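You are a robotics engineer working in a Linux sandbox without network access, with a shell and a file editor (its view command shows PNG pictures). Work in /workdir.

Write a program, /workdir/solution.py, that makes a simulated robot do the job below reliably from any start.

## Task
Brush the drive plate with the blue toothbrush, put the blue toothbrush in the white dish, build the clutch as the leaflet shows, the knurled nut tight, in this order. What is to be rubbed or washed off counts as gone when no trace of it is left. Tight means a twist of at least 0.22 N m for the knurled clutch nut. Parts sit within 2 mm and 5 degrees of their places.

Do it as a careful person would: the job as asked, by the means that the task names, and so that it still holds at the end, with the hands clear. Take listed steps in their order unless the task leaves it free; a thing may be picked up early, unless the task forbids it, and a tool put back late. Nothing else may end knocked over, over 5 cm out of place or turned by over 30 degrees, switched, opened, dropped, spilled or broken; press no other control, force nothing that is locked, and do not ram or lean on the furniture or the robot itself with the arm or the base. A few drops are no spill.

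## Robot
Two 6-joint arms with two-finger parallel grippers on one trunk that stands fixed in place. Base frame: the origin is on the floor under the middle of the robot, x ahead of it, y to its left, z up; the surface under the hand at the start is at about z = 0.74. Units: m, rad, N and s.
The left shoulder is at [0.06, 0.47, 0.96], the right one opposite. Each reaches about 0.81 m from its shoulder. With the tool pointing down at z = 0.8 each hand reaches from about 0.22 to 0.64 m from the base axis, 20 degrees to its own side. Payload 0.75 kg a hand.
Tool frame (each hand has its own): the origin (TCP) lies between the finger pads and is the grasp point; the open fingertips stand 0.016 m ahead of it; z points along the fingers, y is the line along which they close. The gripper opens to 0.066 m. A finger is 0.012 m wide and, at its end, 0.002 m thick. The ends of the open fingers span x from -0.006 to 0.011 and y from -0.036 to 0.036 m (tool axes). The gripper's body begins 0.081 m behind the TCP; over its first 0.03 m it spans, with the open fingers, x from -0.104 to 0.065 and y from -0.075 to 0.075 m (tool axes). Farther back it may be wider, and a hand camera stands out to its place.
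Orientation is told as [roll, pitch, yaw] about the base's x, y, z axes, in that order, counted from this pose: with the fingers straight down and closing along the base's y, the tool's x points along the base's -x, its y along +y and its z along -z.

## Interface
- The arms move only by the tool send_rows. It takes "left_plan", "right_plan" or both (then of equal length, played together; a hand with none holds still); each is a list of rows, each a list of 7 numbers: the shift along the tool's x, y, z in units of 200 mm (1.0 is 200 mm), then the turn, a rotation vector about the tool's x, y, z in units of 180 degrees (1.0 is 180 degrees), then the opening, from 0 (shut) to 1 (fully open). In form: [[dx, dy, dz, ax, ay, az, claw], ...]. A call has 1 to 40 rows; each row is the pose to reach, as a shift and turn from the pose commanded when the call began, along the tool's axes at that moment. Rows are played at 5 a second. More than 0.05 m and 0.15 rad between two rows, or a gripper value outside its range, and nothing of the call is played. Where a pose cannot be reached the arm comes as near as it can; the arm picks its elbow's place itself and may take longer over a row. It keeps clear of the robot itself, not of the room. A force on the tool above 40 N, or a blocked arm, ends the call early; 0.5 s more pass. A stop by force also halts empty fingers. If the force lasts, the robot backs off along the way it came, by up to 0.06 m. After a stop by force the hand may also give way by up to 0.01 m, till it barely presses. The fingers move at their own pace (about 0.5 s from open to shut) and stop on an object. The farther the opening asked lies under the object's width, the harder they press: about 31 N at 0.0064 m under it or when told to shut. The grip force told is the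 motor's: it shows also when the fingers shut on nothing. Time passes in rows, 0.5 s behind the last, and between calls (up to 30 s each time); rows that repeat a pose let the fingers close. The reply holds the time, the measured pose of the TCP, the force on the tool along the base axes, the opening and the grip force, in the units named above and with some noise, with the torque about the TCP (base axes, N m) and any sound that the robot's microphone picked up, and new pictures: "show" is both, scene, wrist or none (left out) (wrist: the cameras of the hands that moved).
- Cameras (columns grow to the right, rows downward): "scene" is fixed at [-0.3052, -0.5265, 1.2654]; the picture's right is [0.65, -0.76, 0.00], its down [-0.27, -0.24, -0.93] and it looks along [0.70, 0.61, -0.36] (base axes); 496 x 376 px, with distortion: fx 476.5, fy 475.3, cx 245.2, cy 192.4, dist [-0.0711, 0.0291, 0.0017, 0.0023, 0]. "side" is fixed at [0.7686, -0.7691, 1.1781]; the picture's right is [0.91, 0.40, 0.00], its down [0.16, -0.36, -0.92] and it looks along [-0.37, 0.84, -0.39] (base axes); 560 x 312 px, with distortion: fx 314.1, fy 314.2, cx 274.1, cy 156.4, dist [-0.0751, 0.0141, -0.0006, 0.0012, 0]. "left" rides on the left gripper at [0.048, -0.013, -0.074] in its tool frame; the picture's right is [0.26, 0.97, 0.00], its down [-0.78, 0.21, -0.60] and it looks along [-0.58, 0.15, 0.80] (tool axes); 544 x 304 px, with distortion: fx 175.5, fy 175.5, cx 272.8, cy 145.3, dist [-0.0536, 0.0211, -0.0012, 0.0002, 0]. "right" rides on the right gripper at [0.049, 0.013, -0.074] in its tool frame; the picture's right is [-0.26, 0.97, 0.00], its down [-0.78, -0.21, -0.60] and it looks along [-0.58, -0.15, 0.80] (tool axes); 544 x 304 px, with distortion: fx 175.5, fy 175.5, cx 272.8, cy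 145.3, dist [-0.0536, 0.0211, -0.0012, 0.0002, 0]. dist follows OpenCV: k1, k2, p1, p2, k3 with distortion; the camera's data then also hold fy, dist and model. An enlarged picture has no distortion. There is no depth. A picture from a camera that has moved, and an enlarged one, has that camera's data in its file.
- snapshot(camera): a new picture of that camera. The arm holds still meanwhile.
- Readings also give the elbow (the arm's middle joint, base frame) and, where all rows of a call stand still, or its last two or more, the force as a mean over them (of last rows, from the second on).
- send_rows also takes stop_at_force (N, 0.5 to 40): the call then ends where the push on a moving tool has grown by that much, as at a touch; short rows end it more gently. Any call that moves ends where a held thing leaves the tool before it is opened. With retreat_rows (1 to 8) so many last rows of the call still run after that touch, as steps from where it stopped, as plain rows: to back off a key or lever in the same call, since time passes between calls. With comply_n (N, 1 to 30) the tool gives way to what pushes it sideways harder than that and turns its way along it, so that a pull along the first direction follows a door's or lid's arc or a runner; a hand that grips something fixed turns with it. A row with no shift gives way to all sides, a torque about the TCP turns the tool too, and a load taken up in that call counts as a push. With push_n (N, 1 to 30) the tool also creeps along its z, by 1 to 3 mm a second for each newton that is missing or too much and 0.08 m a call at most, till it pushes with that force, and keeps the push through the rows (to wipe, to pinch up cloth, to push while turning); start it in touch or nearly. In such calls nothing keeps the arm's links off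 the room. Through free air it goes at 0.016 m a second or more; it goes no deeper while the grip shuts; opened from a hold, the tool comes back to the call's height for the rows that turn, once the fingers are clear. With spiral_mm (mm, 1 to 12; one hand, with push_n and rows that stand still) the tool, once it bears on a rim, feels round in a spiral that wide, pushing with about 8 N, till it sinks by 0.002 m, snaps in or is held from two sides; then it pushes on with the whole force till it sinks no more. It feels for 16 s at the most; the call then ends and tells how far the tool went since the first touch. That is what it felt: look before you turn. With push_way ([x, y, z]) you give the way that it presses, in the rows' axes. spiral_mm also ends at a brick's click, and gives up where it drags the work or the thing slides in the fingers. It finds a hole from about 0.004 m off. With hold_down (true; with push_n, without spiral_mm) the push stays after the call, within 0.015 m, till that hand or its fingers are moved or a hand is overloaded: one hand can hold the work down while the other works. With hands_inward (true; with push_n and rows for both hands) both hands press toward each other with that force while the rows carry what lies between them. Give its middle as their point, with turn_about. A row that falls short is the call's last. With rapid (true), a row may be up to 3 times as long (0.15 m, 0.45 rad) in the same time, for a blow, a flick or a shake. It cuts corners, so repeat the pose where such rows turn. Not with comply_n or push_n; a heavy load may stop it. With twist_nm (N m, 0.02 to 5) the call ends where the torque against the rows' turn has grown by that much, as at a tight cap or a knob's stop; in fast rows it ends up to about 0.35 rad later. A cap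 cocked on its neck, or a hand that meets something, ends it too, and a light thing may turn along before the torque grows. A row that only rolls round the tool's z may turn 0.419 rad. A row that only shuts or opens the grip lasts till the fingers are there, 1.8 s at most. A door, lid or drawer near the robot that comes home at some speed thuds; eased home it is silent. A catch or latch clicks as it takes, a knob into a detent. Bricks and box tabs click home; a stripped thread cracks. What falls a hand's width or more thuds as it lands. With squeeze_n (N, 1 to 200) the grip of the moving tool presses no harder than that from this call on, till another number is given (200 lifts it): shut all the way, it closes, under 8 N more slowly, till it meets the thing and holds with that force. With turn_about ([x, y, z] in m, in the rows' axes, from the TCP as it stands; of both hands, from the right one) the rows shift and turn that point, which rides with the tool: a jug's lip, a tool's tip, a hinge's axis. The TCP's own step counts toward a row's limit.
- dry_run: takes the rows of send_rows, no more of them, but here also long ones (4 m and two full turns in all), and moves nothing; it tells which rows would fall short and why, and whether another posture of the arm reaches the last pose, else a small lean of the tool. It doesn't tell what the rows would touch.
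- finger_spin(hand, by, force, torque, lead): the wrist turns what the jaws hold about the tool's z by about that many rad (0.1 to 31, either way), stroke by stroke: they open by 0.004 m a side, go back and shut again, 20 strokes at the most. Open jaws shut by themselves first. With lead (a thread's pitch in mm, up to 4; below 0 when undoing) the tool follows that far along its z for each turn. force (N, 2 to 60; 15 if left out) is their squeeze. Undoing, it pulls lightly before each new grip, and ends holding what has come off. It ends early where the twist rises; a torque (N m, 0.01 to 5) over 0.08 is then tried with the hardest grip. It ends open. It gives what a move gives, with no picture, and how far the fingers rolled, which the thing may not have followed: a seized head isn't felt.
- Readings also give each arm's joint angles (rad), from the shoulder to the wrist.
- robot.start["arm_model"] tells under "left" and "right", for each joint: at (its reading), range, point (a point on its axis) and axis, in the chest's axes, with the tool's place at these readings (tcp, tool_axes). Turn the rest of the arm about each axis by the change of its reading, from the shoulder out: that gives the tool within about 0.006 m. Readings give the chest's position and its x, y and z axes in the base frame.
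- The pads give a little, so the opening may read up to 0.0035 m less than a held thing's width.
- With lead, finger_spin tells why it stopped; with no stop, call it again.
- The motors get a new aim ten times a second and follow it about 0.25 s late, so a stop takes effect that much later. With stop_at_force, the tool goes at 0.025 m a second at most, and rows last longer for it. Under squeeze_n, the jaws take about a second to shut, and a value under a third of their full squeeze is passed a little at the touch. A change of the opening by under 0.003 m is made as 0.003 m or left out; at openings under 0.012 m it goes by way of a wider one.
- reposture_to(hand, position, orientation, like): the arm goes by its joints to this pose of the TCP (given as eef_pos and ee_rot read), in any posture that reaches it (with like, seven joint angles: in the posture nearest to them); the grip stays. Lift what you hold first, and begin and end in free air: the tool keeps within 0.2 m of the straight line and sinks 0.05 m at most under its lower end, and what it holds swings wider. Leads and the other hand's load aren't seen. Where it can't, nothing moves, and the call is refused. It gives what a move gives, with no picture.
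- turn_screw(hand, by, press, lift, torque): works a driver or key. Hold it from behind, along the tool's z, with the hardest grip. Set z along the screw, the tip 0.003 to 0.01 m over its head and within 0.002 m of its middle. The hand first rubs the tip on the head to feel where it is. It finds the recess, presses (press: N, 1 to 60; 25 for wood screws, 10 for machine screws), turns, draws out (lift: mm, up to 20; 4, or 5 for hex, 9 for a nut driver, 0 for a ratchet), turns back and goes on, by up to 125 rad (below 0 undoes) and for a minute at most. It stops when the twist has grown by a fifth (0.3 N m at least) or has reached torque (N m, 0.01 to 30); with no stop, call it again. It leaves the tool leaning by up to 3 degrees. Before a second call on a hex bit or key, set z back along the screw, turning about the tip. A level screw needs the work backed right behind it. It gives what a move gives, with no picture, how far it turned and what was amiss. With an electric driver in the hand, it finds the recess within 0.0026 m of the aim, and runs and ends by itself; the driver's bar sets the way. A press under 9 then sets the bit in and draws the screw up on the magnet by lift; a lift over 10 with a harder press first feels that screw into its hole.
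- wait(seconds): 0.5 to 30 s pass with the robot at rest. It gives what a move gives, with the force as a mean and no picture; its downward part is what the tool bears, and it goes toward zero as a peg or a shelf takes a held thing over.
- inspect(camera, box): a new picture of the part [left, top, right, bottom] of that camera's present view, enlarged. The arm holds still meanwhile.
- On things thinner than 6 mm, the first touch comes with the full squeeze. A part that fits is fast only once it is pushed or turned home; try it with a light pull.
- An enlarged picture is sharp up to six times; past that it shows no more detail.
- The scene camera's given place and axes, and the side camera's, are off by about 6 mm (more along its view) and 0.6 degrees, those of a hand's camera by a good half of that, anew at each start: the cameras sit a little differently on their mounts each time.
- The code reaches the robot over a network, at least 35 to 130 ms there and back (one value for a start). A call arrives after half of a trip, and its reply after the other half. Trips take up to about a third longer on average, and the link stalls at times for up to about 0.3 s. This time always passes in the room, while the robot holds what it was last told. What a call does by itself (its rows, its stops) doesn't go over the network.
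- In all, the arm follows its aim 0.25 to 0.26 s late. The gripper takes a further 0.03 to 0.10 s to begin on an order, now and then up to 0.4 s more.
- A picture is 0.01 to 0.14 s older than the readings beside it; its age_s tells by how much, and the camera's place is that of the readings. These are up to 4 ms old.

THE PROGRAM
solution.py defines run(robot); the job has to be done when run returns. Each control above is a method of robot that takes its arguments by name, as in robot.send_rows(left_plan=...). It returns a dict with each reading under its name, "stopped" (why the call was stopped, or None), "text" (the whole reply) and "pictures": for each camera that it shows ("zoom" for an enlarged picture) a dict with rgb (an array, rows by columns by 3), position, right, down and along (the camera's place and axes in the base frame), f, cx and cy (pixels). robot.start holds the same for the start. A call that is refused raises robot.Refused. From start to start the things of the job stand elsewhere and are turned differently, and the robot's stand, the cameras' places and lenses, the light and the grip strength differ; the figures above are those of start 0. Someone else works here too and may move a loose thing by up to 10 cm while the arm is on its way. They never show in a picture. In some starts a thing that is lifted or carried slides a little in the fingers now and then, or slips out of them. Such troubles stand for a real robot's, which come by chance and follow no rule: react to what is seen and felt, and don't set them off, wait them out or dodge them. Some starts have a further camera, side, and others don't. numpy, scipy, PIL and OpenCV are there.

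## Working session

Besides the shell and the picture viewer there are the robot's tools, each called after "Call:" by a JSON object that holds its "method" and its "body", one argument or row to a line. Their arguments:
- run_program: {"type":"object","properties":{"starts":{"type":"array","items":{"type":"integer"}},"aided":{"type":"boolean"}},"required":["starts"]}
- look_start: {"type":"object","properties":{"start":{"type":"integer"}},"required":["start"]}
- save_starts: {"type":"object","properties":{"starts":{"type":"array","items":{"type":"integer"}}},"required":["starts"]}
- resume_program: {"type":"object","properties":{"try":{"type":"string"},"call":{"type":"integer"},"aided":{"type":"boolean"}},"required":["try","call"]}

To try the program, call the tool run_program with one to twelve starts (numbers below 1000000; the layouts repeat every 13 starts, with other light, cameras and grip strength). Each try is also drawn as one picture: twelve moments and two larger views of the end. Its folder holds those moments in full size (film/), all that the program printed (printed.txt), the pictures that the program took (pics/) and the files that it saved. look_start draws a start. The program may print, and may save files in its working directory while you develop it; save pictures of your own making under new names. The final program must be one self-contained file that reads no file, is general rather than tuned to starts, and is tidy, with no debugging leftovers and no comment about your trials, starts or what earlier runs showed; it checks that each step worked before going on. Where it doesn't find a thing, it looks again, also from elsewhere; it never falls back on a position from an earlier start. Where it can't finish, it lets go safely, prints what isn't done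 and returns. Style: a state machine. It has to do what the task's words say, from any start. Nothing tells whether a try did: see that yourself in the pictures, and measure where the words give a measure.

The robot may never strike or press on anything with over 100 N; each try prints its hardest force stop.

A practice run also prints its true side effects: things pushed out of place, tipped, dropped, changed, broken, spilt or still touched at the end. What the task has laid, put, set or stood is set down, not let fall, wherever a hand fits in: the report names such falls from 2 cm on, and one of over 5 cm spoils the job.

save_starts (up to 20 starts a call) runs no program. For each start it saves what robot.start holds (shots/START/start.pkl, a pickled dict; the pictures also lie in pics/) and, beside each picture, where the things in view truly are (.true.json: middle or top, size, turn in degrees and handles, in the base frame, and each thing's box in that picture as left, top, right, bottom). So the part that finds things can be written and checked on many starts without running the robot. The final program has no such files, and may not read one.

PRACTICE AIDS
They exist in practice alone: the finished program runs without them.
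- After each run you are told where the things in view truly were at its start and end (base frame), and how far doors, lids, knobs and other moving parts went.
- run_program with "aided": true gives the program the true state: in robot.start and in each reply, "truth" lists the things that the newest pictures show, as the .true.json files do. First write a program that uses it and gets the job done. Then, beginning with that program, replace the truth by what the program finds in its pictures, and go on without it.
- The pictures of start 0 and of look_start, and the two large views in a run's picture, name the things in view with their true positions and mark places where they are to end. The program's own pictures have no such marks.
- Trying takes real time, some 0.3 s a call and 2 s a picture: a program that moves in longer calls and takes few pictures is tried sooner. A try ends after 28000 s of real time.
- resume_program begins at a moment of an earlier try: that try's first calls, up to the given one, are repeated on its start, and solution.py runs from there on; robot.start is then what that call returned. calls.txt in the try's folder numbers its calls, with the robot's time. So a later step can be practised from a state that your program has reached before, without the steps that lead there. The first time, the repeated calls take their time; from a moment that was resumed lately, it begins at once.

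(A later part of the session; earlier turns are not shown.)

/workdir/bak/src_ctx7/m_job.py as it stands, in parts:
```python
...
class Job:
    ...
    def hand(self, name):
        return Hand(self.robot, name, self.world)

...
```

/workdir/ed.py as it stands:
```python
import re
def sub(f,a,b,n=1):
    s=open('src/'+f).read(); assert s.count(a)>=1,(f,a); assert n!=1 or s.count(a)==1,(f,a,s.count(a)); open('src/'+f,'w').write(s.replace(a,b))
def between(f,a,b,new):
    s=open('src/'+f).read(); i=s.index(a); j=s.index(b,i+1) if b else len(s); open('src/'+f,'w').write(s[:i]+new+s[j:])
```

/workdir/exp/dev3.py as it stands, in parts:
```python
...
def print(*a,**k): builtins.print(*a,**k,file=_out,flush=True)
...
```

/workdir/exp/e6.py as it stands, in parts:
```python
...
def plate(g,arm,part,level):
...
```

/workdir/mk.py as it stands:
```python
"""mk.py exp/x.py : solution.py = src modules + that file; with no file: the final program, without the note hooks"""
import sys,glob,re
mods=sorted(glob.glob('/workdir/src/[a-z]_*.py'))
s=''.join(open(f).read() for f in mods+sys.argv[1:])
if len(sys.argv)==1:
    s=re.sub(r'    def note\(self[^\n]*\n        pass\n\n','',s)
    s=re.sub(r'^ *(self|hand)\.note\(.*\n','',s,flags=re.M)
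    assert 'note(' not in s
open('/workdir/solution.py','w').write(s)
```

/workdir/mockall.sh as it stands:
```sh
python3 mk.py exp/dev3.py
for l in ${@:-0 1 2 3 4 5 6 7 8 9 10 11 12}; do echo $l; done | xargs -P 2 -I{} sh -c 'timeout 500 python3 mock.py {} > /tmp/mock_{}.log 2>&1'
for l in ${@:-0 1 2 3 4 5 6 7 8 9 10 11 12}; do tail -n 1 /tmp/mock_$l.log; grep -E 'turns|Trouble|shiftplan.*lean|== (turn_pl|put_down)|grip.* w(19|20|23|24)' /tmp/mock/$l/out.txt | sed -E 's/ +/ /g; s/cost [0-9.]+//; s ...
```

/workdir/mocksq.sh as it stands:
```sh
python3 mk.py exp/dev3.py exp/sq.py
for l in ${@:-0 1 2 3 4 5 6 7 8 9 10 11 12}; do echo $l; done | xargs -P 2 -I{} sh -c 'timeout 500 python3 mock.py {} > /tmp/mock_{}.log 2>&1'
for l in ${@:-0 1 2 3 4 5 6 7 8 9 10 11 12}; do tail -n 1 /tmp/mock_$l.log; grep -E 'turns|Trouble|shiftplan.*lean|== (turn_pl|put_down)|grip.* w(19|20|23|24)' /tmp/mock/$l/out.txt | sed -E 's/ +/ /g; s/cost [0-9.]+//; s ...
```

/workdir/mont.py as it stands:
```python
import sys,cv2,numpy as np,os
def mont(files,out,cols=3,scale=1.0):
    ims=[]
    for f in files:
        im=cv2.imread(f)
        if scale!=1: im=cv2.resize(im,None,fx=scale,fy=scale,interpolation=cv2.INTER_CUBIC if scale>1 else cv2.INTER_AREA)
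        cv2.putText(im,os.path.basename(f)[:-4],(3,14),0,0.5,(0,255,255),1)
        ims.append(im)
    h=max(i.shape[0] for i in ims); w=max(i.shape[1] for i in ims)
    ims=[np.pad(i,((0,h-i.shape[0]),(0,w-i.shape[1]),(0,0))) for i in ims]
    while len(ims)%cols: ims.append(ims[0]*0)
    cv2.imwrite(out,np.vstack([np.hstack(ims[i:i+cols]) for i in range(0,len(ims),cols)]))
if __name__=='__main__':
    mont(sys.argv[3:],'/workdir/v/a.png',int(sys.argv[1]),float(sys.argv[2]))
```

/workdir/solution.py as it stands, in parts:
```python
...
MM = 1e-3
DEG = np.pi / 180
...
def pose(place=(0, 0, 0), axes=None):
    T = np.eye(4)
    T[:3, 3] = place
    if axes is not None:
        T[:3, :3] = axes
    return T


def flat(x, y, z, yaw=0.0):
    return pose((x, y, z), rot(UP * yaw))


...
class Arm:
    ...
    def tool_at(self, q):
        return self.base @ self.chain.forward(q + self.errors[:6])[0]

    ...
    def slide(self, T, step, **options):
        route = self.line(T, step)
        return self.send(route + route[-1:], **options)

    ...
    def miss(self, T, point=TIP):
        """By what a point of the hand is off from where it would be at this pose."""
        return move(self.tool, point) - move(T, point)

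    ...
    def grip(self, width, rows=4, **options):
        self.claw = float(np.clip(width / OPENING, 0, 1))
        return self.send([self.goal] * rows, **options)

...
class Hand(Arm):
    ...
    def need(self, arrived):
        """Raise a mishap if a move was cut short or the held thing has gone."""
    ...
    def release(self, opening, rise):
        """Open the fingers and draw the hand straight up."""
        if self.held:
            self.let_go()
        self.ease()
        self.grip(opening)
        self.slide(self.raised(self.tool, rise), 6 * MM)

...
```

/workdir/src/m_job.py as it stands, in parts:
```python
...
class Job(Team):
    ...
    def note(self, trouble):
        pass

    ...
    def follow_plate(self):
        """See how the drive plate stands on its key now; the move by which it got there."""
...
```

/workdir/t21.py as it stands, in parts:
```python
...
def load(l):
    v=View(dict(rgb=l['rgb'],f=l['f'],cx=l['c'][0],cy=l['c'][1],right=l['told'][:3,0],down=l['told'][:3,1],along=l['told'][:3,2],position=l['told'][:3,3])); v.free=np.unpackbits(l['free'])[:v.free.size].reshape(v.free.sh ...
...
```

```bash
cd /workdir && for s in 79 81 83 85; do echo "#### $s"; grep -E "^== square|  square|TRUE|PROBE|Trouble|Traceback" runs/048_start$s/out.txt | sed -E 's/springs \[.*//; s/ +/ /g' | cut -c1-190; grep "  turn " runs/048_start$s/out.txt | tail -4 | cut -c1-120; done
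```

```text
#### 79
== square_plate t=1174 target 2.2 askew -3.3
 square -3.0 [-0.6 0.2 -0.2] [-4.5 3.1 0.7] w26.2
 square -0.1 [-0.7 -0.1 -0.4] [-8.3 6.4 0.3] w26.2
== square_plate t=1204 target 2.2 askew 0.0
 TRUE 2.2 est 2.2 plate [(620, 71, 809, -88.0, 0)] fr [(620, 70, 788, -89.0, 0), (620, 70, 793, 179.0, 0)] 
== square_plate t=1207 target 0 askew 2.2
 square 2.0 [ 0.4 -0.5 -1.1] [ 1.5 -1.2 4.2] w26.2
 square 0.4 [ 0.4 -0.5 -1.1] [ 8. -6.2 -2.9] w26.2
== square_plate t=1239 target 0 askew 0.4
 TRUE 0 est 0.4 plate [(620, 70, 809, -90.0, 0)] fr [(620, 70, 788, -89.0, 0), (620, 70, 793, 179.0, 0)] 
== square_plate t=1242 target -2.2 askew 2.6
 square 2.9 [ 0.4 -0.7 0.3] [ 3. -2.4 0.1] w26.2
 square -0.2 [ 0.4 -0.7 0.1] [ 7.9 -5.7 -1.4] w26.2
== square_plate t=1266 target -2.2 askew -0.3
 TRUE -2.2 est -2.5 plate [(620, 70, 809, -92.0, 0)] fr [(620, 70, 788, -89.0, 0), (620, 70, 793, 179.0, 0)] 
== square_plate t=1270 target 0 askew -2.5
 square -2.2 [-0.3 -0.1 0.1] [ 2.6 -1.5 1.8] w26.2
 square -0.1 [-0.3 -0.1 0.4] [-8.6 5.6 2.2] w26.2
== square_plate t=1287 target 0 askew -0.1
 TRUE 0 est -0.1 plate [(620, 71, 809, -90.0, 0)] fr [(620, 70, 788, -89.0, 0), (620, 70, 793, 179.0, 0)] 
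 PROBE start [-155.0]
 PROBE twist 0.15 arrived False stroke 0.8 w32.6 [ 0.1 -0.03 0.06] [-0.55 -0.31 -0.49] nut [-155.0]
 PROBE twist 0.22 arrived False stroke 1.3 w32.6 [0.01 0.16 0.05] [-0.43 -0.11 -0.34] nut [-155.0]
 PROBE twist 0.28 arrived False stroke 1.9 w32.6 [-0.05 0.19 0.01] [ 0.15 -0.06 0.07] nut [-155.0]
 PROBE twist 0.34 arrived False stroke 3.0 w32.6 [0.18 0.24 0.11] [ 0.07 -0.28 0.04] nut [-155.0]
 PROBE twist 0.42 arrived False stroke 2.1 w32.6 [ 0.06 -0.05 0.08] [ 0.08 -0.07 -0.02] nut [-155.0]
  turn 24.7 2084.9 260.0 [-0.9  0.1  0.6] [ -50. -110.  -50.] [ 1.4 -0.4 -2.9] w34.6
  turn 54.1 2109.6 360.0 [-1.6  1.3 -0.4] [ 100. -140.  780.] [-5.8  2.2 -1.3] w34.2
  turn 1.2 2163.7 260.0 [-0.9 -0.3 -2.8] [-360.  -40. -550.] [-4.8  6.8 -2.5] w32.6
  turn 4.7 2164.9 360.0 [ 0.8 -0.1  0.6] [  90. -200.    0.] [-1.   2.  -1.8] w33.0
#### 81
Trouble: the friction disc slipped out of the hand.
Trouble: the friction disc does not sit in its place.
Trouble: the friction disc does not sit in its place.
== square_plate t=1188 target 2.2 askew -2.3
 square -2.2 [-0.6 0.1 -0.7] [ 1.2 -1.7 -0.1] w26.4
 square 0.0 [-0.7 0. -1. ] [-4.1 3.9 -0.2] w26.4
== square_plate t=1209 target 2.2 askew -0.1
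 TRUE 2.2 est 2.1 plate [(570, 120, 809, -88.0, 0)] fr [(571, 120, 793, -91.0, 0), (570, 120, 788, -179.0, 0)] 
== square_plate t=1213 target 0 askew 2.1
 square 2.3 [ 0.4 -0.9 0.1] [ 1.7 -3.4 5.4] w24.8
 square 0.1 [ 0.3 -0.8 0. ] [-6.3 3.3 0.8] w24.8
== square_plate t=1234 target 0 askew 0.1
 TRUE 0 est 0.1 plate [(570, 121, 809, -90.0, 0)] fr [(571, 120, 793, -91.0, 0), (570, 120, 788, -179.0, 0)] 
== square_plate t=1238 target -2.2 askew 2.3
 square 2.3 [-0.4 -0.1 0.3] [-1.1 1.3 -1. ] w26.4
 square 0.4 [ 0.2 -0.4 0.6] [ 1. -1.3 -1.4] w26.4
== square_plate t=1263 target -2.2 askew 0.1
 TRUE -2.2 est -2.1 plate [(570, 121, 809, -92.0, 0)] fr [(571, 120, 793, -91.0, 0), (570, 120, 788, -179.0, 0)] 
== square_plate t=1267 target 0 askew -2.1
 square -2.0 [-0.3 0.1 0. ] [ 1.9 -1.2 1.6] w26.4
 square -0.1 [-0.3 0.4 -0. ] [-2.8 2.5 -0.2] w26.4
== square_plate t=1292 target 0 askew -0.3
 TRUE 0 est -0.3 plate [(570, 120, 809, -90.0, 0)] fr [(571, 120, 793, -91.0, 0), (570, 120, 788, -179.0, 0)] 
 PROBE start [-70.0]
 PROBE twist 0.15 arrived False stroke 0.1 w33.9 [0.03 0.1 0.19] [ 0. -0.11 -0.07] nut [-70.0]
 PROBE twist 0.22 arrived False stroke 0.1 w33.9 [-0.05 0.09 0.07] [ 0.01 -0.16 -0.04] nut [-70.0]
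 PROBE twist 0.28 arrived False stroke 0.1 w33.9 [-0.2 -0.06 -0.04] [ 0.02 -0.17 -0.06] nut [-70.0]
 PROBE twist 0.34 arrived False stroke 0.2 w33.8 [-0.1 -0.07 0.05] [ 0.02 -0.15 -0.06] nut [-70.0]
 PROBE twist 0.42 arrived False stroke 0.6 w33.9 [ 0.09 -0.08 0.1 ] [-0.04 -0.1 -0.06] nut [-70.0]
  turn 2.6 2146.6 260.0 [-1.3  0.   0.3] [   0.  -10. -150.] [-5.2  5.3 -2.7] w35.2
  turn 55.7 2149.2 360.0 [-7.8  3.8 -0.8] [270. 150. 190.] [-6.6  2.6  3. ] w33.5
  turn 40.4 2204.9 260.0 [-7.4  0.9 -1.8] [-60.  60. -50.] [-8.5  6.6  0.6] w33.3
  turn 1.2 2245.3 360.0 [0.4 0.7 0.7] [ -70. -190. -120.] [-4.6  5.7  0.2] w34.8
#### 83
== square_plate t=776 target 2.2 askew -2.1
 square -2.1 [ 0.1 0.2 -1. ] [0.4 0.1 0.5] w26.3
 square -0.4 [-0.1 0.5 -0.9] [ 4.8 -2.4 -1.3] w26.3
== square_plate t=793 target 2.2 askew -0.1
 TRUE 2.2 est 2.1 plate [(520, 220, 809, -88.0, 0)] fr [(520, 220, 788, -135.0, 0), (519, 220, 793, -135.0, 0)] 
== square_plate t=795 target 0 askew 2.1
 square 1.9 [ 0.2 -0.3 -0.3] [ 1.9 0.8 -0.5] w26.3
 square 0.5 [ 0.5 0.2 -0.2] [ 6.8 -2.6 -1.4] w26.3
 square 0.1 [ 0.1 -0.1 -0.2] [ 1.2 -0.5 -5.7] w26.3
== square_plate t=810 target 0 askew 0.0
 TRUE 0 est 0.0 plate [(519, 221, 809, -90.0, 0)] fr [(520, 220, 788, -135.0, 0), (519, 220, 793, -135.0, 0)] 
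== square_plate t=812 target -2.2 askew 2.2
 square 2.2 [-0.6 0.4 -1.1] [ 5.3 -2.2 6.7] w26.3
 square 1.3 [-0.4 0.4 -1. ] [ 6.7 -3.3 3.7] w26.3
 square -0.1 [-0.6 0.5 -1.2] [ 6.3 -2.8 -2.6] w26.3
== square_plate t=832 target -2.2 askew -0.2
 TRUE -2.2 est -2.4 plate [(520, 221, 809, -93.0, 0)] fr [(520, 220, 788, -135.0, 0), (520, 220, 793, -135.0, 0)] 
== square_plate t=834 target 0 askew -2.4
 square -2.7 [ 0.4 -0.3 -0.5] [ 4.7 -2.1 6.5] w26.4
 square -0.5 [ 0.4 -0.2 -0.3] [ 5.9 -3.3 4.8] w26.3
 square 0.6 [ 0.6 -0.1 -0.6] [ 2.6 -1.3 -3.9] w26.3
 square 0.7 [ 0.6 -0.1 -0.7] [ 5.9 -2.6 -4.4] w26.3
== square_plate t=853 target 0 askew -0.3
 TRUE 0 est -0.3 plate [(519, 221, 809, -90.0, 0)] fr [(520, 220, 788, -135.0, 0), (519, 220, 793, -134.0, 0)] 
 PROBE start [-41.0]
 PROBE twist 0.15 arrived False stroke 0.3 w34.2 [0.06 0. 0.01] [-0.02 -0.22 0. ] nut [-41.0]
 PROBE twist 0.22 arrived False stroke 0.7 w34.2 [-0.09 -0.16 0.04] [-0.01 -0.17 -0.03] nut [-42.0]
 PROBE twist 0.28 arrived False stroke -0.0 w34.0 [ 0.02 -0.05 0.09] [-0.06 0.16 0.01] nut [-42.0]
 PROBE twist 0.34 arrived False stroke 0.4 w34.1 [ 0.07 0.18 -0.02] [-0.01 -0.2 0.01] nut [-43.0]
 PROBE twist 0.42 arrived True stroke 40.7 w33.9 [0.05 0.12 0.06] [0.05 0.2 0.15] nut [-49.0]
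  turn 267.7 1338.4 260.0 [ 0.8 -0.3  0.6] [-230.  -80.   80.] [ 5.6 -3.4 -1.2] w32.4
  turn 267.6 1606.0 260.0 [ 0.9 -0.2  0.7] [200. 320.  60.] [ 9.7 -5.2  0. ] w32.4
  turn 255.9 1873.7 260.0 [ 0.3 -0.6 -0.1] [  50.  -60. -320.] [-3.3  2.3  0.5] w32.4
  turn 36.6 2129.6 360.0 [2.2 3.  0.4] [ -40. -230.  -20.] [-1.5 -0.2  0. ] w32.6
#### 85
== square_plate t=976 target 2.2 askew -2.2
 square -1.2 [-0.3 0. -0.5] [-1.4 1.5 2.1] w26.2
 square 0.2 [-0.2 -0.2 -0.3] [-5.2 4.1 0.1] w26.2
== square_plate t=992 target 2.2 askew -0.1
 TRUE 2.2 est 2.1 plate [(520, 120, 809, -88.0, 0)] fr [(520, 120, 788, -135.0, 0), (520, 120, 793, -135.0, 0)] 
== square_plate t=995 target 0 askew 2.1
 square 2.6 [ 0. -0.5 -0.5] [-0.8 1.1 0.3] w26.6
 square 0.5 [ 0.2 -0.5 -0.3] [ 5.2 -4.3 -0.1] w26.6
 square 0.2 [ 0.3 -0.3 -0.2] [ 8.4 -6.3 0.2] w26.2
== square_plate t=1023 target 0 askew 0.0
 TRUE 0 est 0.0 plate [(520, 120, 809, -90.0, 0)] fr [(520, 120, 788, -135.0, 0), (520, 120, 793, -135.0, 0)] 
== square_plate t=1026 target -2.2 askew 2.2
 square 2.4 [-1.4 0.3 -0.9] [-1.8 1.9 1.2] w26.2
 square 2.4 [-0.8 0. -0.9] [ 4.8 -3.4 0.6] w26.2
 square 2.4 [-0.7 -0.1 -0.8] [ 7.2 -4.9 -2.5] w26.2
 square 2.4 [-0.3 0. -0.8] [ 7.9 -5.3 -1. ] w26.2
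== square_plate t=1051 target -2.2 askew -2.2
 square -2.2 [-0.2 -0.1 -0.1] [-1.5 1.5 1.9] w26.2
 square 0.0 [-0.2 0.1 -0.2] [-2.3 2.5 1.7] w26.2
== square_plate t=1066 target -2.2 askew -0.1
 TRUE -2.2 est -2.3 plate [(520, 120, 809, -92.0, 0)] fr [(520, 120, 788, -135.0, 0), (520, 120, 793, -135.0, 0)] 
== square_plate t=1069 target 0 askew -2.3
 square -2.3 [-0.7 0.5 -1. ] [ 1. -0.8 1.5] w26.2
 square -2.3 [-1.3 0.4 -1. ] [-2.7 3.4 -0.6] w26.2
 square -2.3 [-1. 0.4 -1.1] [-6.6 4.9 2.4] w26.2
 square -2.3 [-1. -0.3 -1. ] [-0.9 1.4 2.9] w26.2
== square_plate t=1097 target 0 askew 4.8
 square 5.1 [ 0.2 -0.3 0.7] [ 1. -0.7 1.8] w25.0
 square 0.2 [ 0.4 -0.7 0.5] [-2.9 2.4 1.5] w25.0
== square_plate t=1111 target 0 askew -0.1
 TRUE 0 est -0.1 plate [(519, 120, 809, -90.0, 0)] fr [(520, 120, 788, -135.0, 0), (520, 120, 793, -135.0, 0)] 
 PROBE start [84.0]
 PROBE twist 0.15 arrived False stroke 38.8 w34.2 [-0.07 -0.29 0.09] [-0.01 -0.11 0.03] nut [82.0]
 PROBE twist 0.22 arrived False stroke 0.4 w33.9 [0.18 0.06 0.08] [-0.11 -0.25 -0.01] nut [82.0]
 PROBE twist 0.28 arrived False stroke 0.3 w33.9 [-0.03 -0.01 0.01] [-0.1 -0.25 0.01] nut [81.0]
 PROBE twist 0.34 arrived False stroke 0.0 w33.9 [0.13 0.15 0.08] [-0.06 -0.21 0. ] nut [81.0]
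 PROBE twist 0.42 arrived True stroke 40.4 w33.9 [0.14 0.2 0.01] [0.16 0.16 0.28] nut [80.0]
  turn 267.7 1606.3 260.0 [-0.5 -0.3 -1. ] [280. 120.  50.] [11.  -7.7  0.5] w34.9
  turn 266.0 1874.1 260.0 [-0.2 -0.2 -0.4] [160. 160. 310.] [ 7.8 -5.8  0. ] w34.9
  turn 34.6 2140.0 260.0 [-1.3 -2.4 -0.7] [ -70.  -60. -350.] [-2.6  2.2  0.6] w33.0
  turn -0.9 2174.7 360.0 [-0.1  0.1  1. ] [-10. -80.  10.] [-2.   1.3 -0.1] w34.2
```

```bash
cd /workdir && grep -n -A14 "square_plate t=1069" runs/048_start85/out.txt | cut -c1-150; grep -B1 -E "  square " runs/048_start{79,81,83}/out.txt | grep sight | awk '{printf "%s ", $6}'
```

```text
290:== square_plate t=1069 target 0 askew -2.3
291-  twisting ('t10 h   5 s0.545', '0.1')
292-  146 sight drive plate 0.55 86 [-0.2  0.2 -0.1 -0.1  0.  -0. ]  T(520,120,69) d[-4  3  0] y-92/-92 t0
293-  take [-0.4  1.  -0.5] [ 0.  -0.1  2.1] w41.9
294-  147 sight drive plate 0.45 55 [-0.2 -0.  -0.2 -0.1  0.   0.6]  T(520,120,69) d[-4  4  0] y-92/-92 t0
295-  square -2.3 [-0.7  0.5 -1. ] [ 1.  -0.8  1.5] w26.2
296-  148 sight drive plate 0.48 67 [-0.3 -0.3 -0.2 -0.   0.1  2.8]  T(520,120,69) d[-5  4  0] y-90/-90 t0
297-  square -2.3 [-1.3  0.4 -1. ] [-2.7  3.4 -0.6] w26.2
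298-  149 sight drive plate 0.49 69 [-0.2  0.  -0.4 -0.   0.1  5.3]  T(520,120,69) d[-4  4  0] y-87/-87 t0
299-  square -2.3 [-1.   0.4 -1.1] [-6.6  4.9  2.4] w26.2
300-  150 sight drive plate 0.50 70 [ 0.8 -0.2 -0.4 -0.1  0.   7.5]  T(520,120,69) d[-4  3  0] y-85/-85 t0
301-  square -2.3 [-1.  -0.3 -1. ] [-0.9  1.4  2.9] w26.2
302-  151 sight drive plate 0.50 100 [ 0.6 -0.1 -0.4 -0.1 -0.   7.1]  T(520,120,69) d[-4  3  0] y-85/-85 t0
303-
304-== square_plate t=1097 target 0 askew 4.8
0.58 0.64 0.61 0.58 0.62 0.55 0.60 0.62 0.57 0.59 0.59 0.57 0.49 0.58 0.59 0.59 0.61 0.60 0.63 0.57 0.61 0.62 0.58 0.64 0.64 0.62 0.59 0.61 
```

```bash
cd /workdir && python3 - <<'E'
import pickle,cv2,numpy as np
for s in (79,81,83,85):
    L=pickle.load(open(f'runs/048_start{s}/log.pkl','rb'))['log']
    print(s,[(i,l['by'][:3],round(l['width']*1e3),round(l['share'],2)) for i,l in enumerate(L) if l['tag']=='sight_drive plate'][-22:])
E
ls runs/048_start85 | grep -E "^d14[5-9]|^d15[0-3]"; cd runs/048_start85; python3 ../../mont.py 3 1.0 d146_*.jpg d147_*.jpg d151_*.jpg
```

```text
79 [(116, 'lin', 10, np.float64(0.62)), (117, 'fol', 19, np.float64(0.51)), (124, 'lin', 10, np.float64(0.58)), (125, 'fol', 19, np.float64(0.79)), (132, 'lin', 10, np.float64(0.74)), (133, 'fol', 19, np.float64(0.68)), (135, 'rea', 42, np.float64(0.58)), (136, 'fol', 26, np.float64(0.58)), (137, 'fol', 26, np.float64(0.64)), (138, 'fol', 42, np.float64(0.55)), (139, 'rea', 42, np.float64(0.62)), (140, 'fol', 26, np.float64(0.61)), (141, 'fol', 26, np.float64(0.58)), (142, 'fol', 42, np.float64(0.53)), (143, 'rea', 42, np.float64(0.57)), (144, 'fol', 26, np.float64(0.62)), (145, 'fol', 26, np.float64(0.55)), (146, 'fol', 42, np.float64(0.6)), (147, 'rea', 42, np.float64(0.57)), (148, 'fol', 26, np.float64(0.6)),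 (149, 'fol', 26, np.float64(0.62)), (150, 'fol', 42, np.float64(0.62))]
81 [(126, 'lin', 10, np.float64(0.64)), (127, 'fol', 19, np.float64(0.53)), (134, 'lin', 10, np.float64(0.51)), (135, 'fol', 19, np.float64(0.54)), (142, 'lin', 10, np.float64(0.65)), (143, 'fol', 19, np.float64(0.78)), (145, 'rea', 42, np.float64(0.56)), (146, 'fol', 26, np.float64(0.57)), (147, 'fol', 26, np.float64(0.59)), (148, 'fol', 42, np.float64(0.57)), (149, 'rea', 42, np.float64(0.58)), (150, 'fol', 25, np.float64(0.59)), (151, 'fol', 25, np.float64(0.57)), (152, 'fol', 43, np.float64(0.49)), (153, 'rea', 43, np.float64(0.56)), (154, 'fol', 26, np.float64(0.49)), (155, 'fol', 26, np.float64(0.58)), (156, 'fol', 42, np.float64(0.61)), (157, 'rea', 42, np.float64(0.58)), (158, 'fol', 26, np.float64(0.59)), (159, 'fol', 26, np.float64(0.59)), (160, 'fol', 42, np.float64(0.58))]
83 [(117, 'lin', 10, np.float64(0.48)), (118, 'fol', 19, np.float64(0.57)), (120, 'rea', 42, np.float64(0.68)), (121, 'fol', 26, np.float64(0.61)), (122, 'fol', 26, np.float64(0.6)), (123, 'fol', 42, np.float64(0.7)), (124, 'rea', 42, np.float64(0.67)), (125, 'fol', 26, np.float64(0.63)), (126, 'fol', 26, np.float64(0.57)), (127, 'fol', 26, np.float64(0.61)), (128, 'fol', 42, np.float64(0.71)), (129, 'rea', 42, np.float64(0.72)), (130, 'fol', 26, np.float64(0.62)), (131, 'fol', 26, np.float64(0.58)), (132, 'fol', 26, np.float64(0.64)), (133, 'fol', 42, np.float64(0.72)), (134, 'rea', 42, np.float64(0.72)), (135, 'fol', 26, np.float64(0.64)), (136, 'fol', 26, np.float64(0.62)), (137, 'fol', 26, np.float64(0.59)), (138, 'fol', 26, np.float64(0.61)), (139, 'fol', 42, np.float64(0.66))]
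85 [(134, 'fol', 26, np.float64(0.56)), (135, 'fol', 42, np.float64(0.55)), (136, 'rea', 42, np.float64(0.5)), (137, 'fol', 26, np.float64(0.56)), (138, 'fol', 26, np.float64(0.47)), (139, 'fol', 26, np.float64(0.47)), (140, 'fol', 26, np.float64(0.41)), (141, 'fol', 42, np.float64(0.5)), (142, 'rea', 42, np.float64(0.58)), (143, 'fol', 26, np.float64(0.55)), (144, 'fol', 26, np.float64(0.51)), (145, 'fol', 42, np.float64(0.52)), (146, 'rea', 42, np.float64(0.55)), (147, 'fol', 26, np.float64(0.45)), (148, 'fol', 26, np.float64(0.48)), (149, 'fol', 26, np.float64(0.49)), (150, 'fol', 26, np.float64(0.5)), (151, 'fol', 43, np.float64(0.5)), (152, 'rea', 43, np.float64(0.56)), (153, 'fol', 25, np.float64(0.55)), (154, 'fol', 25, np.float64(0.52)), (155, 'fol', 43, np.float64(0.58))]
d145_sight_driveplate.jpg
d146_sight_driveplate.jpg
d147_sight_driveplate.jpg
d148_sight_driveplate.jpg
d149_sight_driveplate.jpg
d150_sight_driveplate.jpg
d151_sight_driveplate.jpg
d152_sight_driveplate.jpg
d153_sight_driveplate.jpg
```

View /workdir/v/a.png

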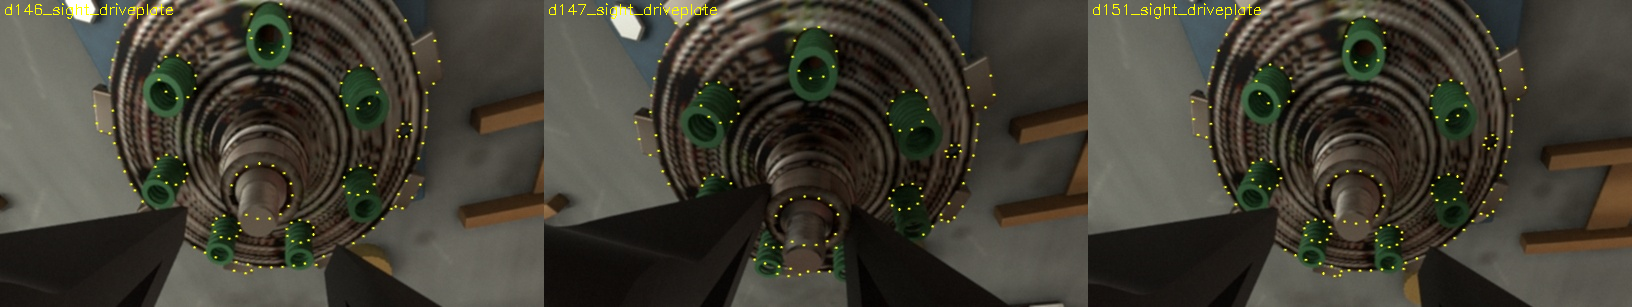

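```bash
cd /workdir && cat > e1.py <<'E'
from ed import *
between('m_job.py',"        for _ in range(4):\n            self.follow_plate()","        hand.release(grip.opening, 38 * MM)\n        self.follow_plate()",'''        self.follow_plate()
        turn = flat(*plate.middle, -self.askew) @ pose(-plate.middle)
        hand.note("square", self.askew / DEG / 1e3, hand.miss(plate.T @ grip.T))
        hand.need(hand.slide(turn @ hand.tool_at(hand.goal), 2 * MM))
        plate.T = turn @ plate.T
''')
E
python3 e1.py; ./mocksq.sh 0 1 3 7 | grep -E '^[0-9]+ time|Trouble' | cut -c1-200; grep -E "== square|  square|Traceback" /tmp/mock/1/out.txt | cut -c1-100; ./mockall.sh | grep -E '^[0-9]+ time|Trouble' | cut -c1-200; python3 mk.py; diff bak/final_19b.py solution.py; awk 'length>120' solution.py | wc -l; python3 -m pyflakes solution.py 2>&1 | head
```

```text
0 time 1036 calls 496 pics 151 Not done: brush the drive plate; put the toothbrush in the dish.
1 time 1376 calls 629 pics 166 Not done: brush the drive plate; put the toothbrush in the dish.
3 time 1274 calls 570 pics 166 Not done: brush the drive plate; put the toothbrush in the dish.
7 time 1143 calls 521 pics 157 Not done: brush the drive plate; put the toothbrush in the dish.
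== square_plate t=851 target 2.2 askew -2.2
  square -2.2 [-0.1  0.   0.2] [-0.2 -0.3  0.6] w10.4
== square_plate t=868 target 2.2 askew 0.0
== square_plate t=871 target 0 askew 2.2
  square 2.2 [-0.1  0.1  0.1] [-0.2 -0.3  0.6] w10.4
== square_plate t=886 target 0 askew 0.0
== square_plate t=889 target -2.2 askew 2.2
  square 2.2 [-0.1  0.   0.2] [-0.2 -0.3  0.6] w10.4
== square_plate t=904 target -2.2 askew -0.0
== square_plate t=907 target 0 askew -2.2
  square -2.2 [-0.1  0.   0.2] [-0.2 -0.3  0.6] w10.4
== square_plate t=921 target 0 askew 0.0
0 time 1310 calls 560 pics 155 The job is done.
1 time 1573 calls 686 pics 170 The job is done.
2 time 1348 calls 574 pics 159 The job is done.
3 time 1505 calls 629 pics 170 The job is done.
4 time 1282 calls 556 pics 155 The job is done.
5 time 1389 calls 583 pics 161 The job is done.
6 time 1276 calls 557 pics 155 The job is done.
7 time 1375 calls 580 pics 161 The job is done.
8 time 1363 calls 577 pics 161 The job is done.
9 time 1436 calls 600 pics 166 The job is done.
10 time 1244 calls 548 pics 155 The job is done.
11 time 1389 calls 584 pics 161 The job is done.
12 time 1341 calls 575 pics 159 The job is done.
274c274
< HOLES = polar(38.04, spokes(7, -4.0 * DEG)) * MM        # the spring holes, from the keyway on
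---
> HOLES = polar(38.04, spokes(7, -4.35 * DEG)) * MM        # the spring holes, from the keyway on
328c328
<     s, tabs = Shape(2 * np.pi), spokes(8, 16.3 * DEG)
---
>     s, tabs = Shape(2 * np.pi), spokes(8, 15.95 * DEG)
337c337
<     s.ring(2.45, 6.15, 12, 0, polar(49.8, 176.3 * DEG), plain=-1)
---
>     s.ring(2.45, 6.15, 12, 0, polar(49.8, 175.95 * DEG), plain=-1)
1607a1608,1614
>     def twisting(self, hand, plate):
>         """The grip on the hub of the seated drive plate, higher than its springs; None if there is none."""
>         grips = [Grip(shifted(grip.T, UP * 8.5 * MM), grip.width, 7 * MM, grip.cost, 1.5 * MM)
>                  for grip in usual_grips(PLATE)]
>         cost, grip = min(((self.taking(hand, plate, grip), grip) for grip in grips), key=lambda option: option[0])
>         return grip if cost < np.inf else None
> 
2562,2567d2568
<         # The plate has play on its key. If it has come to stand askew, the spring draws it back.
<         round_way = unit(np.cross(UP, plate.T[:3, :3] @ hole))
<         askew = (wrap(yaw_of(inv(self.world.one(JIG).T) @ plate.T) - KEY) * length(hole)
<                  + hand.held_miss(at(0)) @ round_way)
<         if abs(askew) > 1.7 * MM:
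<             hand.need(hand.slide(shifted(hand.tool_at(hand.goal), -0.7 * askew * round_way), 1 * MM))
2622c2623,2644
<         return self.begin(self.build)
---
>         return self.begin(self.square_plate if self.step[0] is COVER else self.build)
> 
>     @property
>     def askew(self):
>         """By how much the drive plate is turned within its play on the key."""
>         return wrap(yaw_of(inv(self.world.one(JIG).T) @ self.world.one(PLATE).T) - KEY)
> 
>     def square_plate(self):
>         """Turn the drive plate to the middle of its play, so that the springs stand in their places."""
>         hand, plate = self.use(self.left), self.world.one(PLATE)
>         if abs(self.askew) < 0.8 * DEG or self.tries > 4 or not (grip := self.planner.twisting(hand, plate)):
>             return self.begin(self.build)
>         hand.reach(plate, grip, 30 * MM)
>         hand.ease()
>         hand.grip(0, 6, squeeze_n=200)
>         self.follow_plate()
>         turn = flat(*plate.middle, -self.askew) @ pose(-plate.middle)
>         hand.need(hand.slide(turn @ hand.tool_at(hand.goal), 2 * MM))
>         plate.T = turn @ plate.T
>         hand.release(grip.opening, 38 * MM)
>         self.follow_plate()
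>         return self.square_plate
0
python3.13: No module named pyflakes
```

```bash
cd /workdir && cp solution.py bak/final_20a.py && rm -rf bak/src_ctx20a && cp -r src bak/src_ctx20a; grep -c "note" solution.py
```

```text
0
```

Call:
{"method": "run_program", "body": {
  "starts": [300,301,302,303,304,305,306]
}}

```text
start 300: the program ran to its end; ended at 2088 s after 852 calls; force stops 0; side effects: none; picture: runs/049_start300/film.png
truly, at the start (base frame, m): blue toothbrush middle [0.496, -0.244, 0.755], turned 8.0 degrees; drive plate middle [0.462, -0.095, 0.757], turned 88.0 degrees; brush dish top [0.587, -0.354, 0.744], turned -98.0 degrees; friction disc middle [0.712, 0.212, 0.756], turned -92.0 degrees; steel disc middle [0.697, -0.146, 0.755], turned -104.0 degrees; friction disc middle [0.658, 0.427, 0.756], turned -95.0 degrees; clutch spring middle [0.639, 0.319, 0.751], turned 85.0 degrees; clutch spring middle [0.52, 0.155, 0.751], turned 108.0 degrees; clutch spring middle [0.475, 0.053, 0.751], turned -147.0 degrees; clutch spring middle [0.593, -0.034, 0.751], turned -94.0 degrees; clutch spring middle [0.451, 0.093, 0.751], turned 21.0 degrees; clutch spring middle [0.409, 0.363, 0.751], turned -124.0 degrees; clutch spring middle [0.529, 0.0, 0.751], turned -37.0 degrees; spring cover middle [0.546, 0.243, 0.746], turned -2.0 degrees; knurled clutch nut middle [0.453, 0.307, 0.747], turned -17.0 degrees; brush rest middle [0.475, -0.247, 0.748], turned 8.0 degrees
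truly, at the end (base frame, m): blue toothbrush middle [0.592, -0.355, 0.748], turned 0.0 degrees; drive plate middle [0.62, 0.07, 0.809], turned -90.0 degrees; brush dish top [0.587, -0.354, 0.744], turned -98.0 degrees; friction disc middle [0.62, 0.07, 0.788], turned 135.0 degrees; steel disc middle [0.619, 0.07, 0.791], turned -150.0 degrees; friction disc middle [0.62, 0.07, 0.793], turned -90.0 degrees; clutch spring middle [0.606, 0.106, 0.806], turned 25.0 degrees; clutch spring middle [0.639, 0.103, 0.806], turned 29.0 degrees; clutch spring middle [0.589, 0.049, 0.806], turned 153.0 degrees; clutch spring middle [0.648, 0.044, 0.806], turned 154.0 degrees; clutch spring middle [0.617, 0.032, 0.806], turned -28.0 degrees; clutch spring middle [0.657, 0.076, 0.806], turned 56.0 degrees; clutch spring middle [0.584, 0.081, 0.806], turned -20.0 degrees; spring cover middle [0.62, 0.071, 0.823], turned -86.0 degrees; knurled clutch nut middle [0.62, 0.07, 0.837], turned -143.0 degrees; brush rest middle [0.474, -0.247, 0.748], turned 8.0 degrees
Trouble: the friction disc slipped out of the hand.
The job is done.

start 301: the program ran to its end; ended at 1873 s after 750 calls; force stops 0; side effects: none; picture: runs/049_start301/film.png
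truly, at the start (base frame, m): blue toothbrush middle [0.462, -0.114, 0.755], turned -8.0 degrees; drive plate middle [0.371, 0.003, 0.757], turned -89.0 degrees; brush dish top [0.495, -0.28, 0.744], turned -87.0 degrees; friction disc middle [0.54, 0.347, 0.756], turned -101.0 degrees; steel disc middle [0.545, -0.008, 0.755], turned -91.0 degrees; friction disc middle [0.557, 0.535, 0.756], turned -97.0 degrees; clutch spring middle [0.316, 0.532, 0.751], turned 36.0 degrees; clutch spring middle [0.382, 0.439, 0.751], turned 0.0 degrees; clutch spring middle [0.549, 0.113, 0.751], turned -105.0 degrees; clutch spring middle [0.286, 0.372, 0.751], turned -103.0 degrees; clutch spring middle [0.434, 0.36, 0.751], turned 1.0 degrees; clutch spring middle [0.38, 0.307, 0.751], turned -161.0 degrees; clutch spring middle [0.36, 0.647, 0.751], turned -68.0 degrees; spring cover middle [0.283, 0.278, 0.746], turned -120.0 degrees; knurled clutch nut middle [0.275, 0.128, 0.747], turned 34.0 degrees; brush rest middle [0.441, -0.111, 0.748], turned -8.0 degrees
truly, at the end (base frame, m): blue toothbrush middle [0.501, -0.279, 0.748], turned 10.0 degrees; drive plate middle [0.47, 0.171, 0.809], turned -92.0 degrees; brush dish top [0.495, -0.28, 0.744], turned -87.0 degrees; friction disc middle [0.47, 0.17, 0.793], turned -136.0 degrees; steel disc middle [0.47, 0.17, 0.79], turned 150.0 degrees; friction disc middle [0.47, 0.17, 0.788], turned -133.0 degrees; clutch spring middle [0.458, 0.207, 0.806], turned -13.0 degrees; clutch spring middle [0.508, 0.175, 0.806], turned -17.0 degrees; clutch spring middle [0.438, 0.15, 0.806], turned 132.0 degrees; clutch spring middle [0.497, 0.143, 0.806], turned -120.0 degrees; clutch spring middle [0.491, 0.203, 0.806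], turned -17.0 degrees; clutch spring middle [0.466, 0.133, 0.806], turned -179.0 degrees; clutch spring middle [0.434, 0.183, 0.806], turned -148.0 degrees; spring cover middle [0.469, 0.171, 0.823], turned -116.0 degrees; knurled clutch nut middle [0.47, 0.17, 0.837], turned -42.0 degrees; wooden rest middle [0.557, 0.535, 0.747], turned -97.0 degrees
The job is done.

start 302: the program ran to its end; ended at 2101 s after 849 calls; force stops 1, the hardest at 40 N; side effects: none; picture: runs/049_start302/film.png
truly, at the start (base frame, m): blue toothbrush middle [0.435, -0.189, 0.755], turned -3.0 degrees; drive plate middle [0.454, -0.068, 0.757], turned 21.0 degrees; brush dish top [0.545, -0.323, 0.744], turned -106.0 degrees; friction disc middle [0.654, 0.312, 0.756], turned -79.0 degrees; steel disc middle [0.649, -0.062, 0.755], turned -66.0 degrees; friction disc middle [0.682, 0.483, 0.756], turned -88.0 degrees; clutch spring middle [0.707, 0.148, 0.751], turned 50.0 degrees; clutch spring middle [0.6, 0.462, 0.751], turned 157.0 degrees; clutch spring middle [0.648, 0.401, 0.751], turned -102.0 degrees; clutch spring middle [0.546, 0.233, 0.751], turned -17.0 degrees; clutch spring middle [0.427, 0.371, 0.751], turned 124.0 degrees; clutch spring middle [0.546, 0.371, 0.751], turned 95.0 degrees; clutch spring middle [0.494, 0.241, 0.751], turned 51.0 degrees; spring cover middle [0.414, 0.114, 0.746], turned -153.0 degrees; knurled clutch nut middle [0.396, 0.325, 0.747], turned -102.0 degrees; brush rest middle [0.414, -0.188, 0.748], turned -3.0 degrees
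truly, at the end (base frame, m): blue toothbrush middle [0.548, -0.322, 0.748], turned 156.0 degrees; drive plate middle [0.57, 0.12, 0.809], turned -90.0 degrees; brush dish top [0.545, -0.323, 0.744], turned -106.0 degrees; friction disc middle [0.57, 0.12, 0.793], turned -89.0 degrees; steel disc middle [0.57, 0.12, 0.791], turned 90.0 degrees; friction disc middle [0.571, 0.12, 0.788], turned -135.0 degrees; clutch spring middle [0.568, 0.082, 0.806], turned 35.0 degrees; clutch spring middle [0.539, 0.098, 0.806], turned 143.0 degrees; clutch spring middle [0.556, 0.155, 0.806], turned -117.0 degrees; clutch spring middle [0.534, 0.131, 0.806], turned -17.0 degrees; clutch spring middle [0.608, 0.126, 0.806], turned -175.0 degrees; clutch spring middle [0.59, 0.153, 0.806], turned 127.0 degrees; clutch spring middle [0.599, 0.094, 0.806], turned 113.0 degrees; spring cover middle [0.569, 0.12, 0.823], turned -76.0 degrees; knurled clutch nut middle [0.57, 0.12, 0.837], turned -3.0 degrees; white dish middle [0.545, -0.323, 0.75], turned -106.0 degrees
Trouble: the left arm was stopped.
Trouble: the friction disc slipped out of the hand.
The job is done.

start 303: the program ran to its end; ended at 1650 s after 702 calls; force stops 0; side effects: none; picture: runs/049_start303/film.png
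truly, at the start (base frame, m): blue toothbrush middle [0.382, -0.13, 0.755], turned 5.0 degrees; drive plate middle [0.346, 0.005, 0.757], turned 114.0 degrees; brush dish top [0.435, -0.24, 0.744], turned -85.0 degrees; friction disc middle [0.489, 0.343, 0.756], turned -109.0 degrees; steel disc middle [0.556, -0.021, 0.755], turned -92.0 degrees; friction disc middle [0.534, 0.527, 0.756], turned -98.0 degrees; clutch spring middle [0.331, 0.445, 0.751], turned 17.0 degrees; clutch spring middle [0.332, 0.385, 0.751], turned -80.0 degrees; clutch spring middle [0.613, 0.164, 0.751], turned -99.0 degrees; clutch spring middle [0.54, 0.062, 0.751], turned -153.0 degrees; clutch spring middle [0.554, 0.442, 0.751], turned 57.0 degrees; clutch spring middle [0.593, 0.324, 0.751], turned -24.0 degrees; clutch spring middle [0.619, 0.099, 0.751], turned -145.0 degrees; spring cover middle [0.29, 0.178, 0.746], turned 156.0 degrees; knurled clutch nut middle [0.385, 0.309, 0.747], turned 5.0 degrees; brush rest middle [0.361, -0.131, 0.748], turned 5.0 degrees
truly, at the end (base frame, m): blue toothbrush middle [0.439, -0.242, 0.748], turned 12.0 degrees; drive plate middle [0.47, 0.17, 0.809], turned -90.0 degrees; brush dish top [0.435, -0.24, 0.744], turned -85.0 degrees; friction disc middle [0.47, 0.17, 0.793], turned -133.0 degrees; steel disc middle [0.471, 0.17, 0.791], turned -30.0 degrees; friction disc middle [0.471, 0.17, 0.788], turned -135.0 degrees; clutch spring middle [0.499, 0.145, 0.806], turned -28.0 degrees; clutch spring middle [0.434, 0.182, 0.806], turned -111.0 degrees; clutch spring middle [0.468, 0.132, 0.806], turned -142.0 degrees; clutch spring middle [0.49, 0.203, 0.806], turned 147.0 degrees; clutch spring middle [0.457, 0.206, 0.806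], turned 25.0 degrees; clutch spring middle [0.439, 0.149, 0.806], turned -55.0 degrees; clutch spring middle [0.508, 0.176, 0.806], turned 156.0 degrees; spring cover middle [0.47, 0.17, 0.823], turned 172.0 degrees; knurled clutch nut middle [0.47, 0.17, 0.837], turned 8.0 degrees; wooden rest middle [0.534, 0.527, 0.747], turned -97.0 degrees
The job is done.

start 304: the program ran to its end; ended at 1835 s after 723 calls; force stops 0; side effects: none; picture: runs/049_start304/film.png
truly, at the start (base frame, m): blue toothbrush middle [0.417, -0.087, 0.755], turned -8.0 degrees; drive plate middle [0.409, 0.053, 0.757], turned 54.0 degrees; brush dish top [0.537, -0.224, 0.744], turned -115.0 degrees; friction disc middle [0.576, 0.419, 0.756], turned -83.0 degrees; steel disc middle [0.601, 0.053, 0.755], turned -61.0 degrees; friction disc middle [0.564, 0.552, 0.756], turned -89.0 degrees; clutch spring middle [0.38, 0.57, 0.751], turned 36.0 degrees; clutch spring middle [0.6, 0.334, 0.751], turned -110.0 degrees; clutch spring middle [0.372, 0.252, 0.751], turned -171.0 degrees; clutch spring middle [0.411, 0.519, 0.751], turned -166.0 degrees; clutch spring middle [0.504, 0.332, 0.751], turned -172.0 degrees; clutch spring middle [0.29, 0.295, 0.751], turned 82.0 degrees; spring cover middle [0.433, 0.418, 0.746], turned 174.0 degrees; knurled clutch nut middle [0.648, 0.228, 0.747], turned 174.0 degrees; brush rest middle [0.396, -0.084, 0.748], turned -7.0 degrees; wooden rest middle [0.601, 0.053, 0.747], turned -61.0 degrees
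truly, at the end (base frame, m): blue toothbrush middle [0.539, -0.224, 0.748], turned -26.0 degrees; drive plate middle [0.52, 0.22, 0.809], turned -90.0 degrees; brush dish top [0.537, -0.224, 0.744], turned -115.0 degrees; friction disc middle [0.52, 0.22, 0.788], turned -135.0 degrees; steel disc middle [0.52, 0.22, 0.791], turned -150.0 degrees; friction disc middle [0.52, 0.22, 0.793], turned -135.0 degrees; clutch spring middle [0.557, 0.226, 0.806], turned -11.0 degrees; clutch spring middle [0.506, 0.255, 0.806], turned -171.0 degrees; clutch spring middle [0.539, 0.253, 0.806], turned 149.0 degrees; clutch spring middle [0.484, 0.231, 0.806], turned 172.0 degrees; clutch spring middle [0.548, 0.194, 0.806], turned -21.0 degrees; spring cover middle [0.52, 0.22, 0.823], turned 149.0 degrees; knurled clutch nut middle [0.52, 0.22, 0.837], turned -36.0 degrees; wooden rest middle [0.564, 0.552, 0.747], turned -89.0 degrees; wooden rest middle [0.576, 0.419, 0.747], turned -83.0 degrees; white dish middle [0.537, -0.224, 0.75], turned -115.0 degrees
The job is done.

start 305: the program ran to its end; ended at 1295 s after 568 calls; force stops 0; side effects: none; picture: runs/049_start305/film.png
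truly, at the start (base frame, m): blue toothbrush middle [0.465, -0.189, 0.755], turned 17.0 degrees; drive plate middle [0.339, -0.005, 0.757], turned -13.0 degrees; brush dish top [0.481, -0.346, 0.744], turned -78.0 degrees; friction disc middle [0.508, 0.296, 0.756], turned -107.0 degrees; steel disc middle [0.525, -0.071, 0.755], turned -101.0 degrees; friction disc middle [0.528, 0.487, 0.756], turned -106.0 degrees; clutch spring middle [0.355, 0.419, 0.751], turned -110.0 degrees; clutch spring middle [0.571, 0.395, 0.751], turned 54.0 degrees; clutch spring middle [0.367, 0.595, 0.751], turned 98.0 degrees; clutch spring middle [0.607, 0.345, 0.751], turned 94.0 degrees; clutch spring middle [0.401, 0.343, 0.751], turned 13.0 degrees; clutch spring middle [0.361, 0.107, 0.751], turned -177.0 degrees; clutch spring middle [0.604, 0.126, 0.751], turned -35.0 degrees; spring cover middle [0.333, 0.221, 0.746], turned -107.0 degrees; knurled clutch nut middle [0.323, 0.326, 0.747], turned -62.0 degrees; wooden rest middle [0.508, 0.296, 0.747], turned -107.0 degrees
truly, at the end (base frame, m): blue toothbrush middle [0.483, -0.348, 0.748], turned 19.0 degrees; drive plate middle [0.47, 0.12, 0.809], turned -89.0 degrees; brush dish top [0.481, -0.346, 0.744], turned -78.0 degrees; friction disc middle [0.47, 0.12, 0.788], turned -135.0 degrees; steel disc middle [0.47, 0.12, 0.791], turned -30.0 degrees; friction disc middle [0.47, 0.12, 0.793], turned -135.0 degrees; clutch spring middle [0.355, 0.419, 0.751], turned -110.0 degrees; clutch spring middle [0.434, 0.131, 0.806], turned 26.0 degrees; clutch spring middle [0.367, 0.595, 0.751], turned 98.0 degrees; clutch spring middle [0.498, 0.095, 0.806], turned 63.0 degrees; clutch spring middle [0.401, 0.343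, 0.751], turned 13.0 degrees; clutch spring middle [0.445, 0.09, 0.804], turned -142.0 degrees; clutch spring middle [0.508, 0.126, 0.806], turned -64.0 degrees; spring cover middle [0.333, 0.221, 0.746], turned -107.0 degrees; knurled clutch nut middle [0.323, 0.326, 0.747], turned -62.0 degrees; wooden rest middle [0.528, 0.487, 0.747], turned -106.0 degrees
Trouble: the spring does not sit in its place.
Trouble: the spring is out of reach.
Trouble: the spring is out of reach.
Trouble: the spring is out of reach.
Trouble: the spring is out of reach.
Trouble: the spring is out of reach.
Trouble: the spring is out of reach.
Trouble: the spring is out of reach.
Trouble: the spring is out of reach.
Trouble: the spring is out of reach.
Trouble: the spring is out of reach.
Trouble: the spring is out of reach.
Trouble: the spring is out of reach.
Trouble: the spring is out of reach.
Trouble: the spring is out of reach.
Trouble: the spring is out of reach.
Trouble: the spring is out of reach.
Trouble: the spring is out of reach.
Trouble: the spring is out of reach.
Not done: build the clutch; tighten the nut.

start 306: the program ran to its end; ended at 1899 s after 778 calls; force stops 0; side effects: none; picture: runs/049_start306/film.png
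truly, at the start (base frame, m): blue toothbrush middle [0.438, -0.199, 0.755], turned -2.0 degrees; drive plate middle [0.358, -0.05, 0.757], turned 122.0 degrees; brush dish top [0.439, -0.312, 0.744], turned -78.0 degrees; friction disc middle [0.583, 0.262, 0.756], turned -92.0 degrees; steel disc middle [0.556, -0.103, 0.755], turned -84.0 degrees; friction disc middle [0.551, 0.499, 0.756], turned -71.0 degrees; clutch spring middle [0.663, 0.23, 0.751], turned -114.0 degrees; clutch spring middle [0.533, 0.372, 0.751], turned 74.0 degrees; clutch spring middle [0.373, 0.439, 0.751], turned -143.0 degrees; clutch spring middle [0.435, 0.417, 0.751], turned 108.0 degrees; clutch spring middle [0.684, 0.355, 0.751], turned -84.0 degrees; clutch spring middle [0.352, 0.5, 0.751], turned 101.0 degrees; clutch spring middle [0.403, 0.455, 0.751], turned 3.0 degrees; spring cover middle [0.432, 0.319, 0.746], turned -56.0 degrees; knurled clutch nut middle [0.637, 0.151, 0.747], turned -5.0 degrees; brush rest middle [0.416, -0.198, 0.748], turned -2.0 degrees
truly, at the end (base frame, m): blue toothbrush middle [0.442, -0.311, 0.748], turned 20.0 degrees; drive plate middle [0.52, 0.12, 0.809], turned -88.0 degrees; brush dish top [0.439, -0.312, 0.744], turned -78.0 degrees; friction disc middle [0.52, 0.12, 0.788], turned -135.0 degrees; steel disc middle [0.52, 0.12, 0.791], turned -90.0 degrees; friction disc middle [0.52, 0.12, 0.793], turned -135.0 degrees; clutch spring middle [0.548, 0.094, 0.806], turned -145.0 degrees; clutch spring middle [0.483, 0.13, 0.806], turned 45.0 degrees; clutch spring middle [0.488, 0.098, 0.806], turned 66.0 degrees; clutch spring middle [0.505, 0.155, 0.806], turned 77.0 degrees; clutch spring middle [0.517, 0.082, 0.806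], turned -97.0 degrees; clutch spring middle [0.557, 0.126, 0.806], turned -34.0 degrees; clutch spring middle [0.538, 0.153, 0.806], turned -130.0 degrees; spring cover middle [0.519, 0.119, 0.823], turned -141.0 degrees; knurled clutch nut middle [0.52, 0.12, 0.837], turned 140.0 degrees; white dish middle [0.439, -0.312, 0.75], turned -78.0 degrees
Trouble: the spring cover slipped out of the hand.
Trouble: the knurled nut slipped out of the hand.
Trouble: the knurled nut slipped out of the hand.
The job is done.
```

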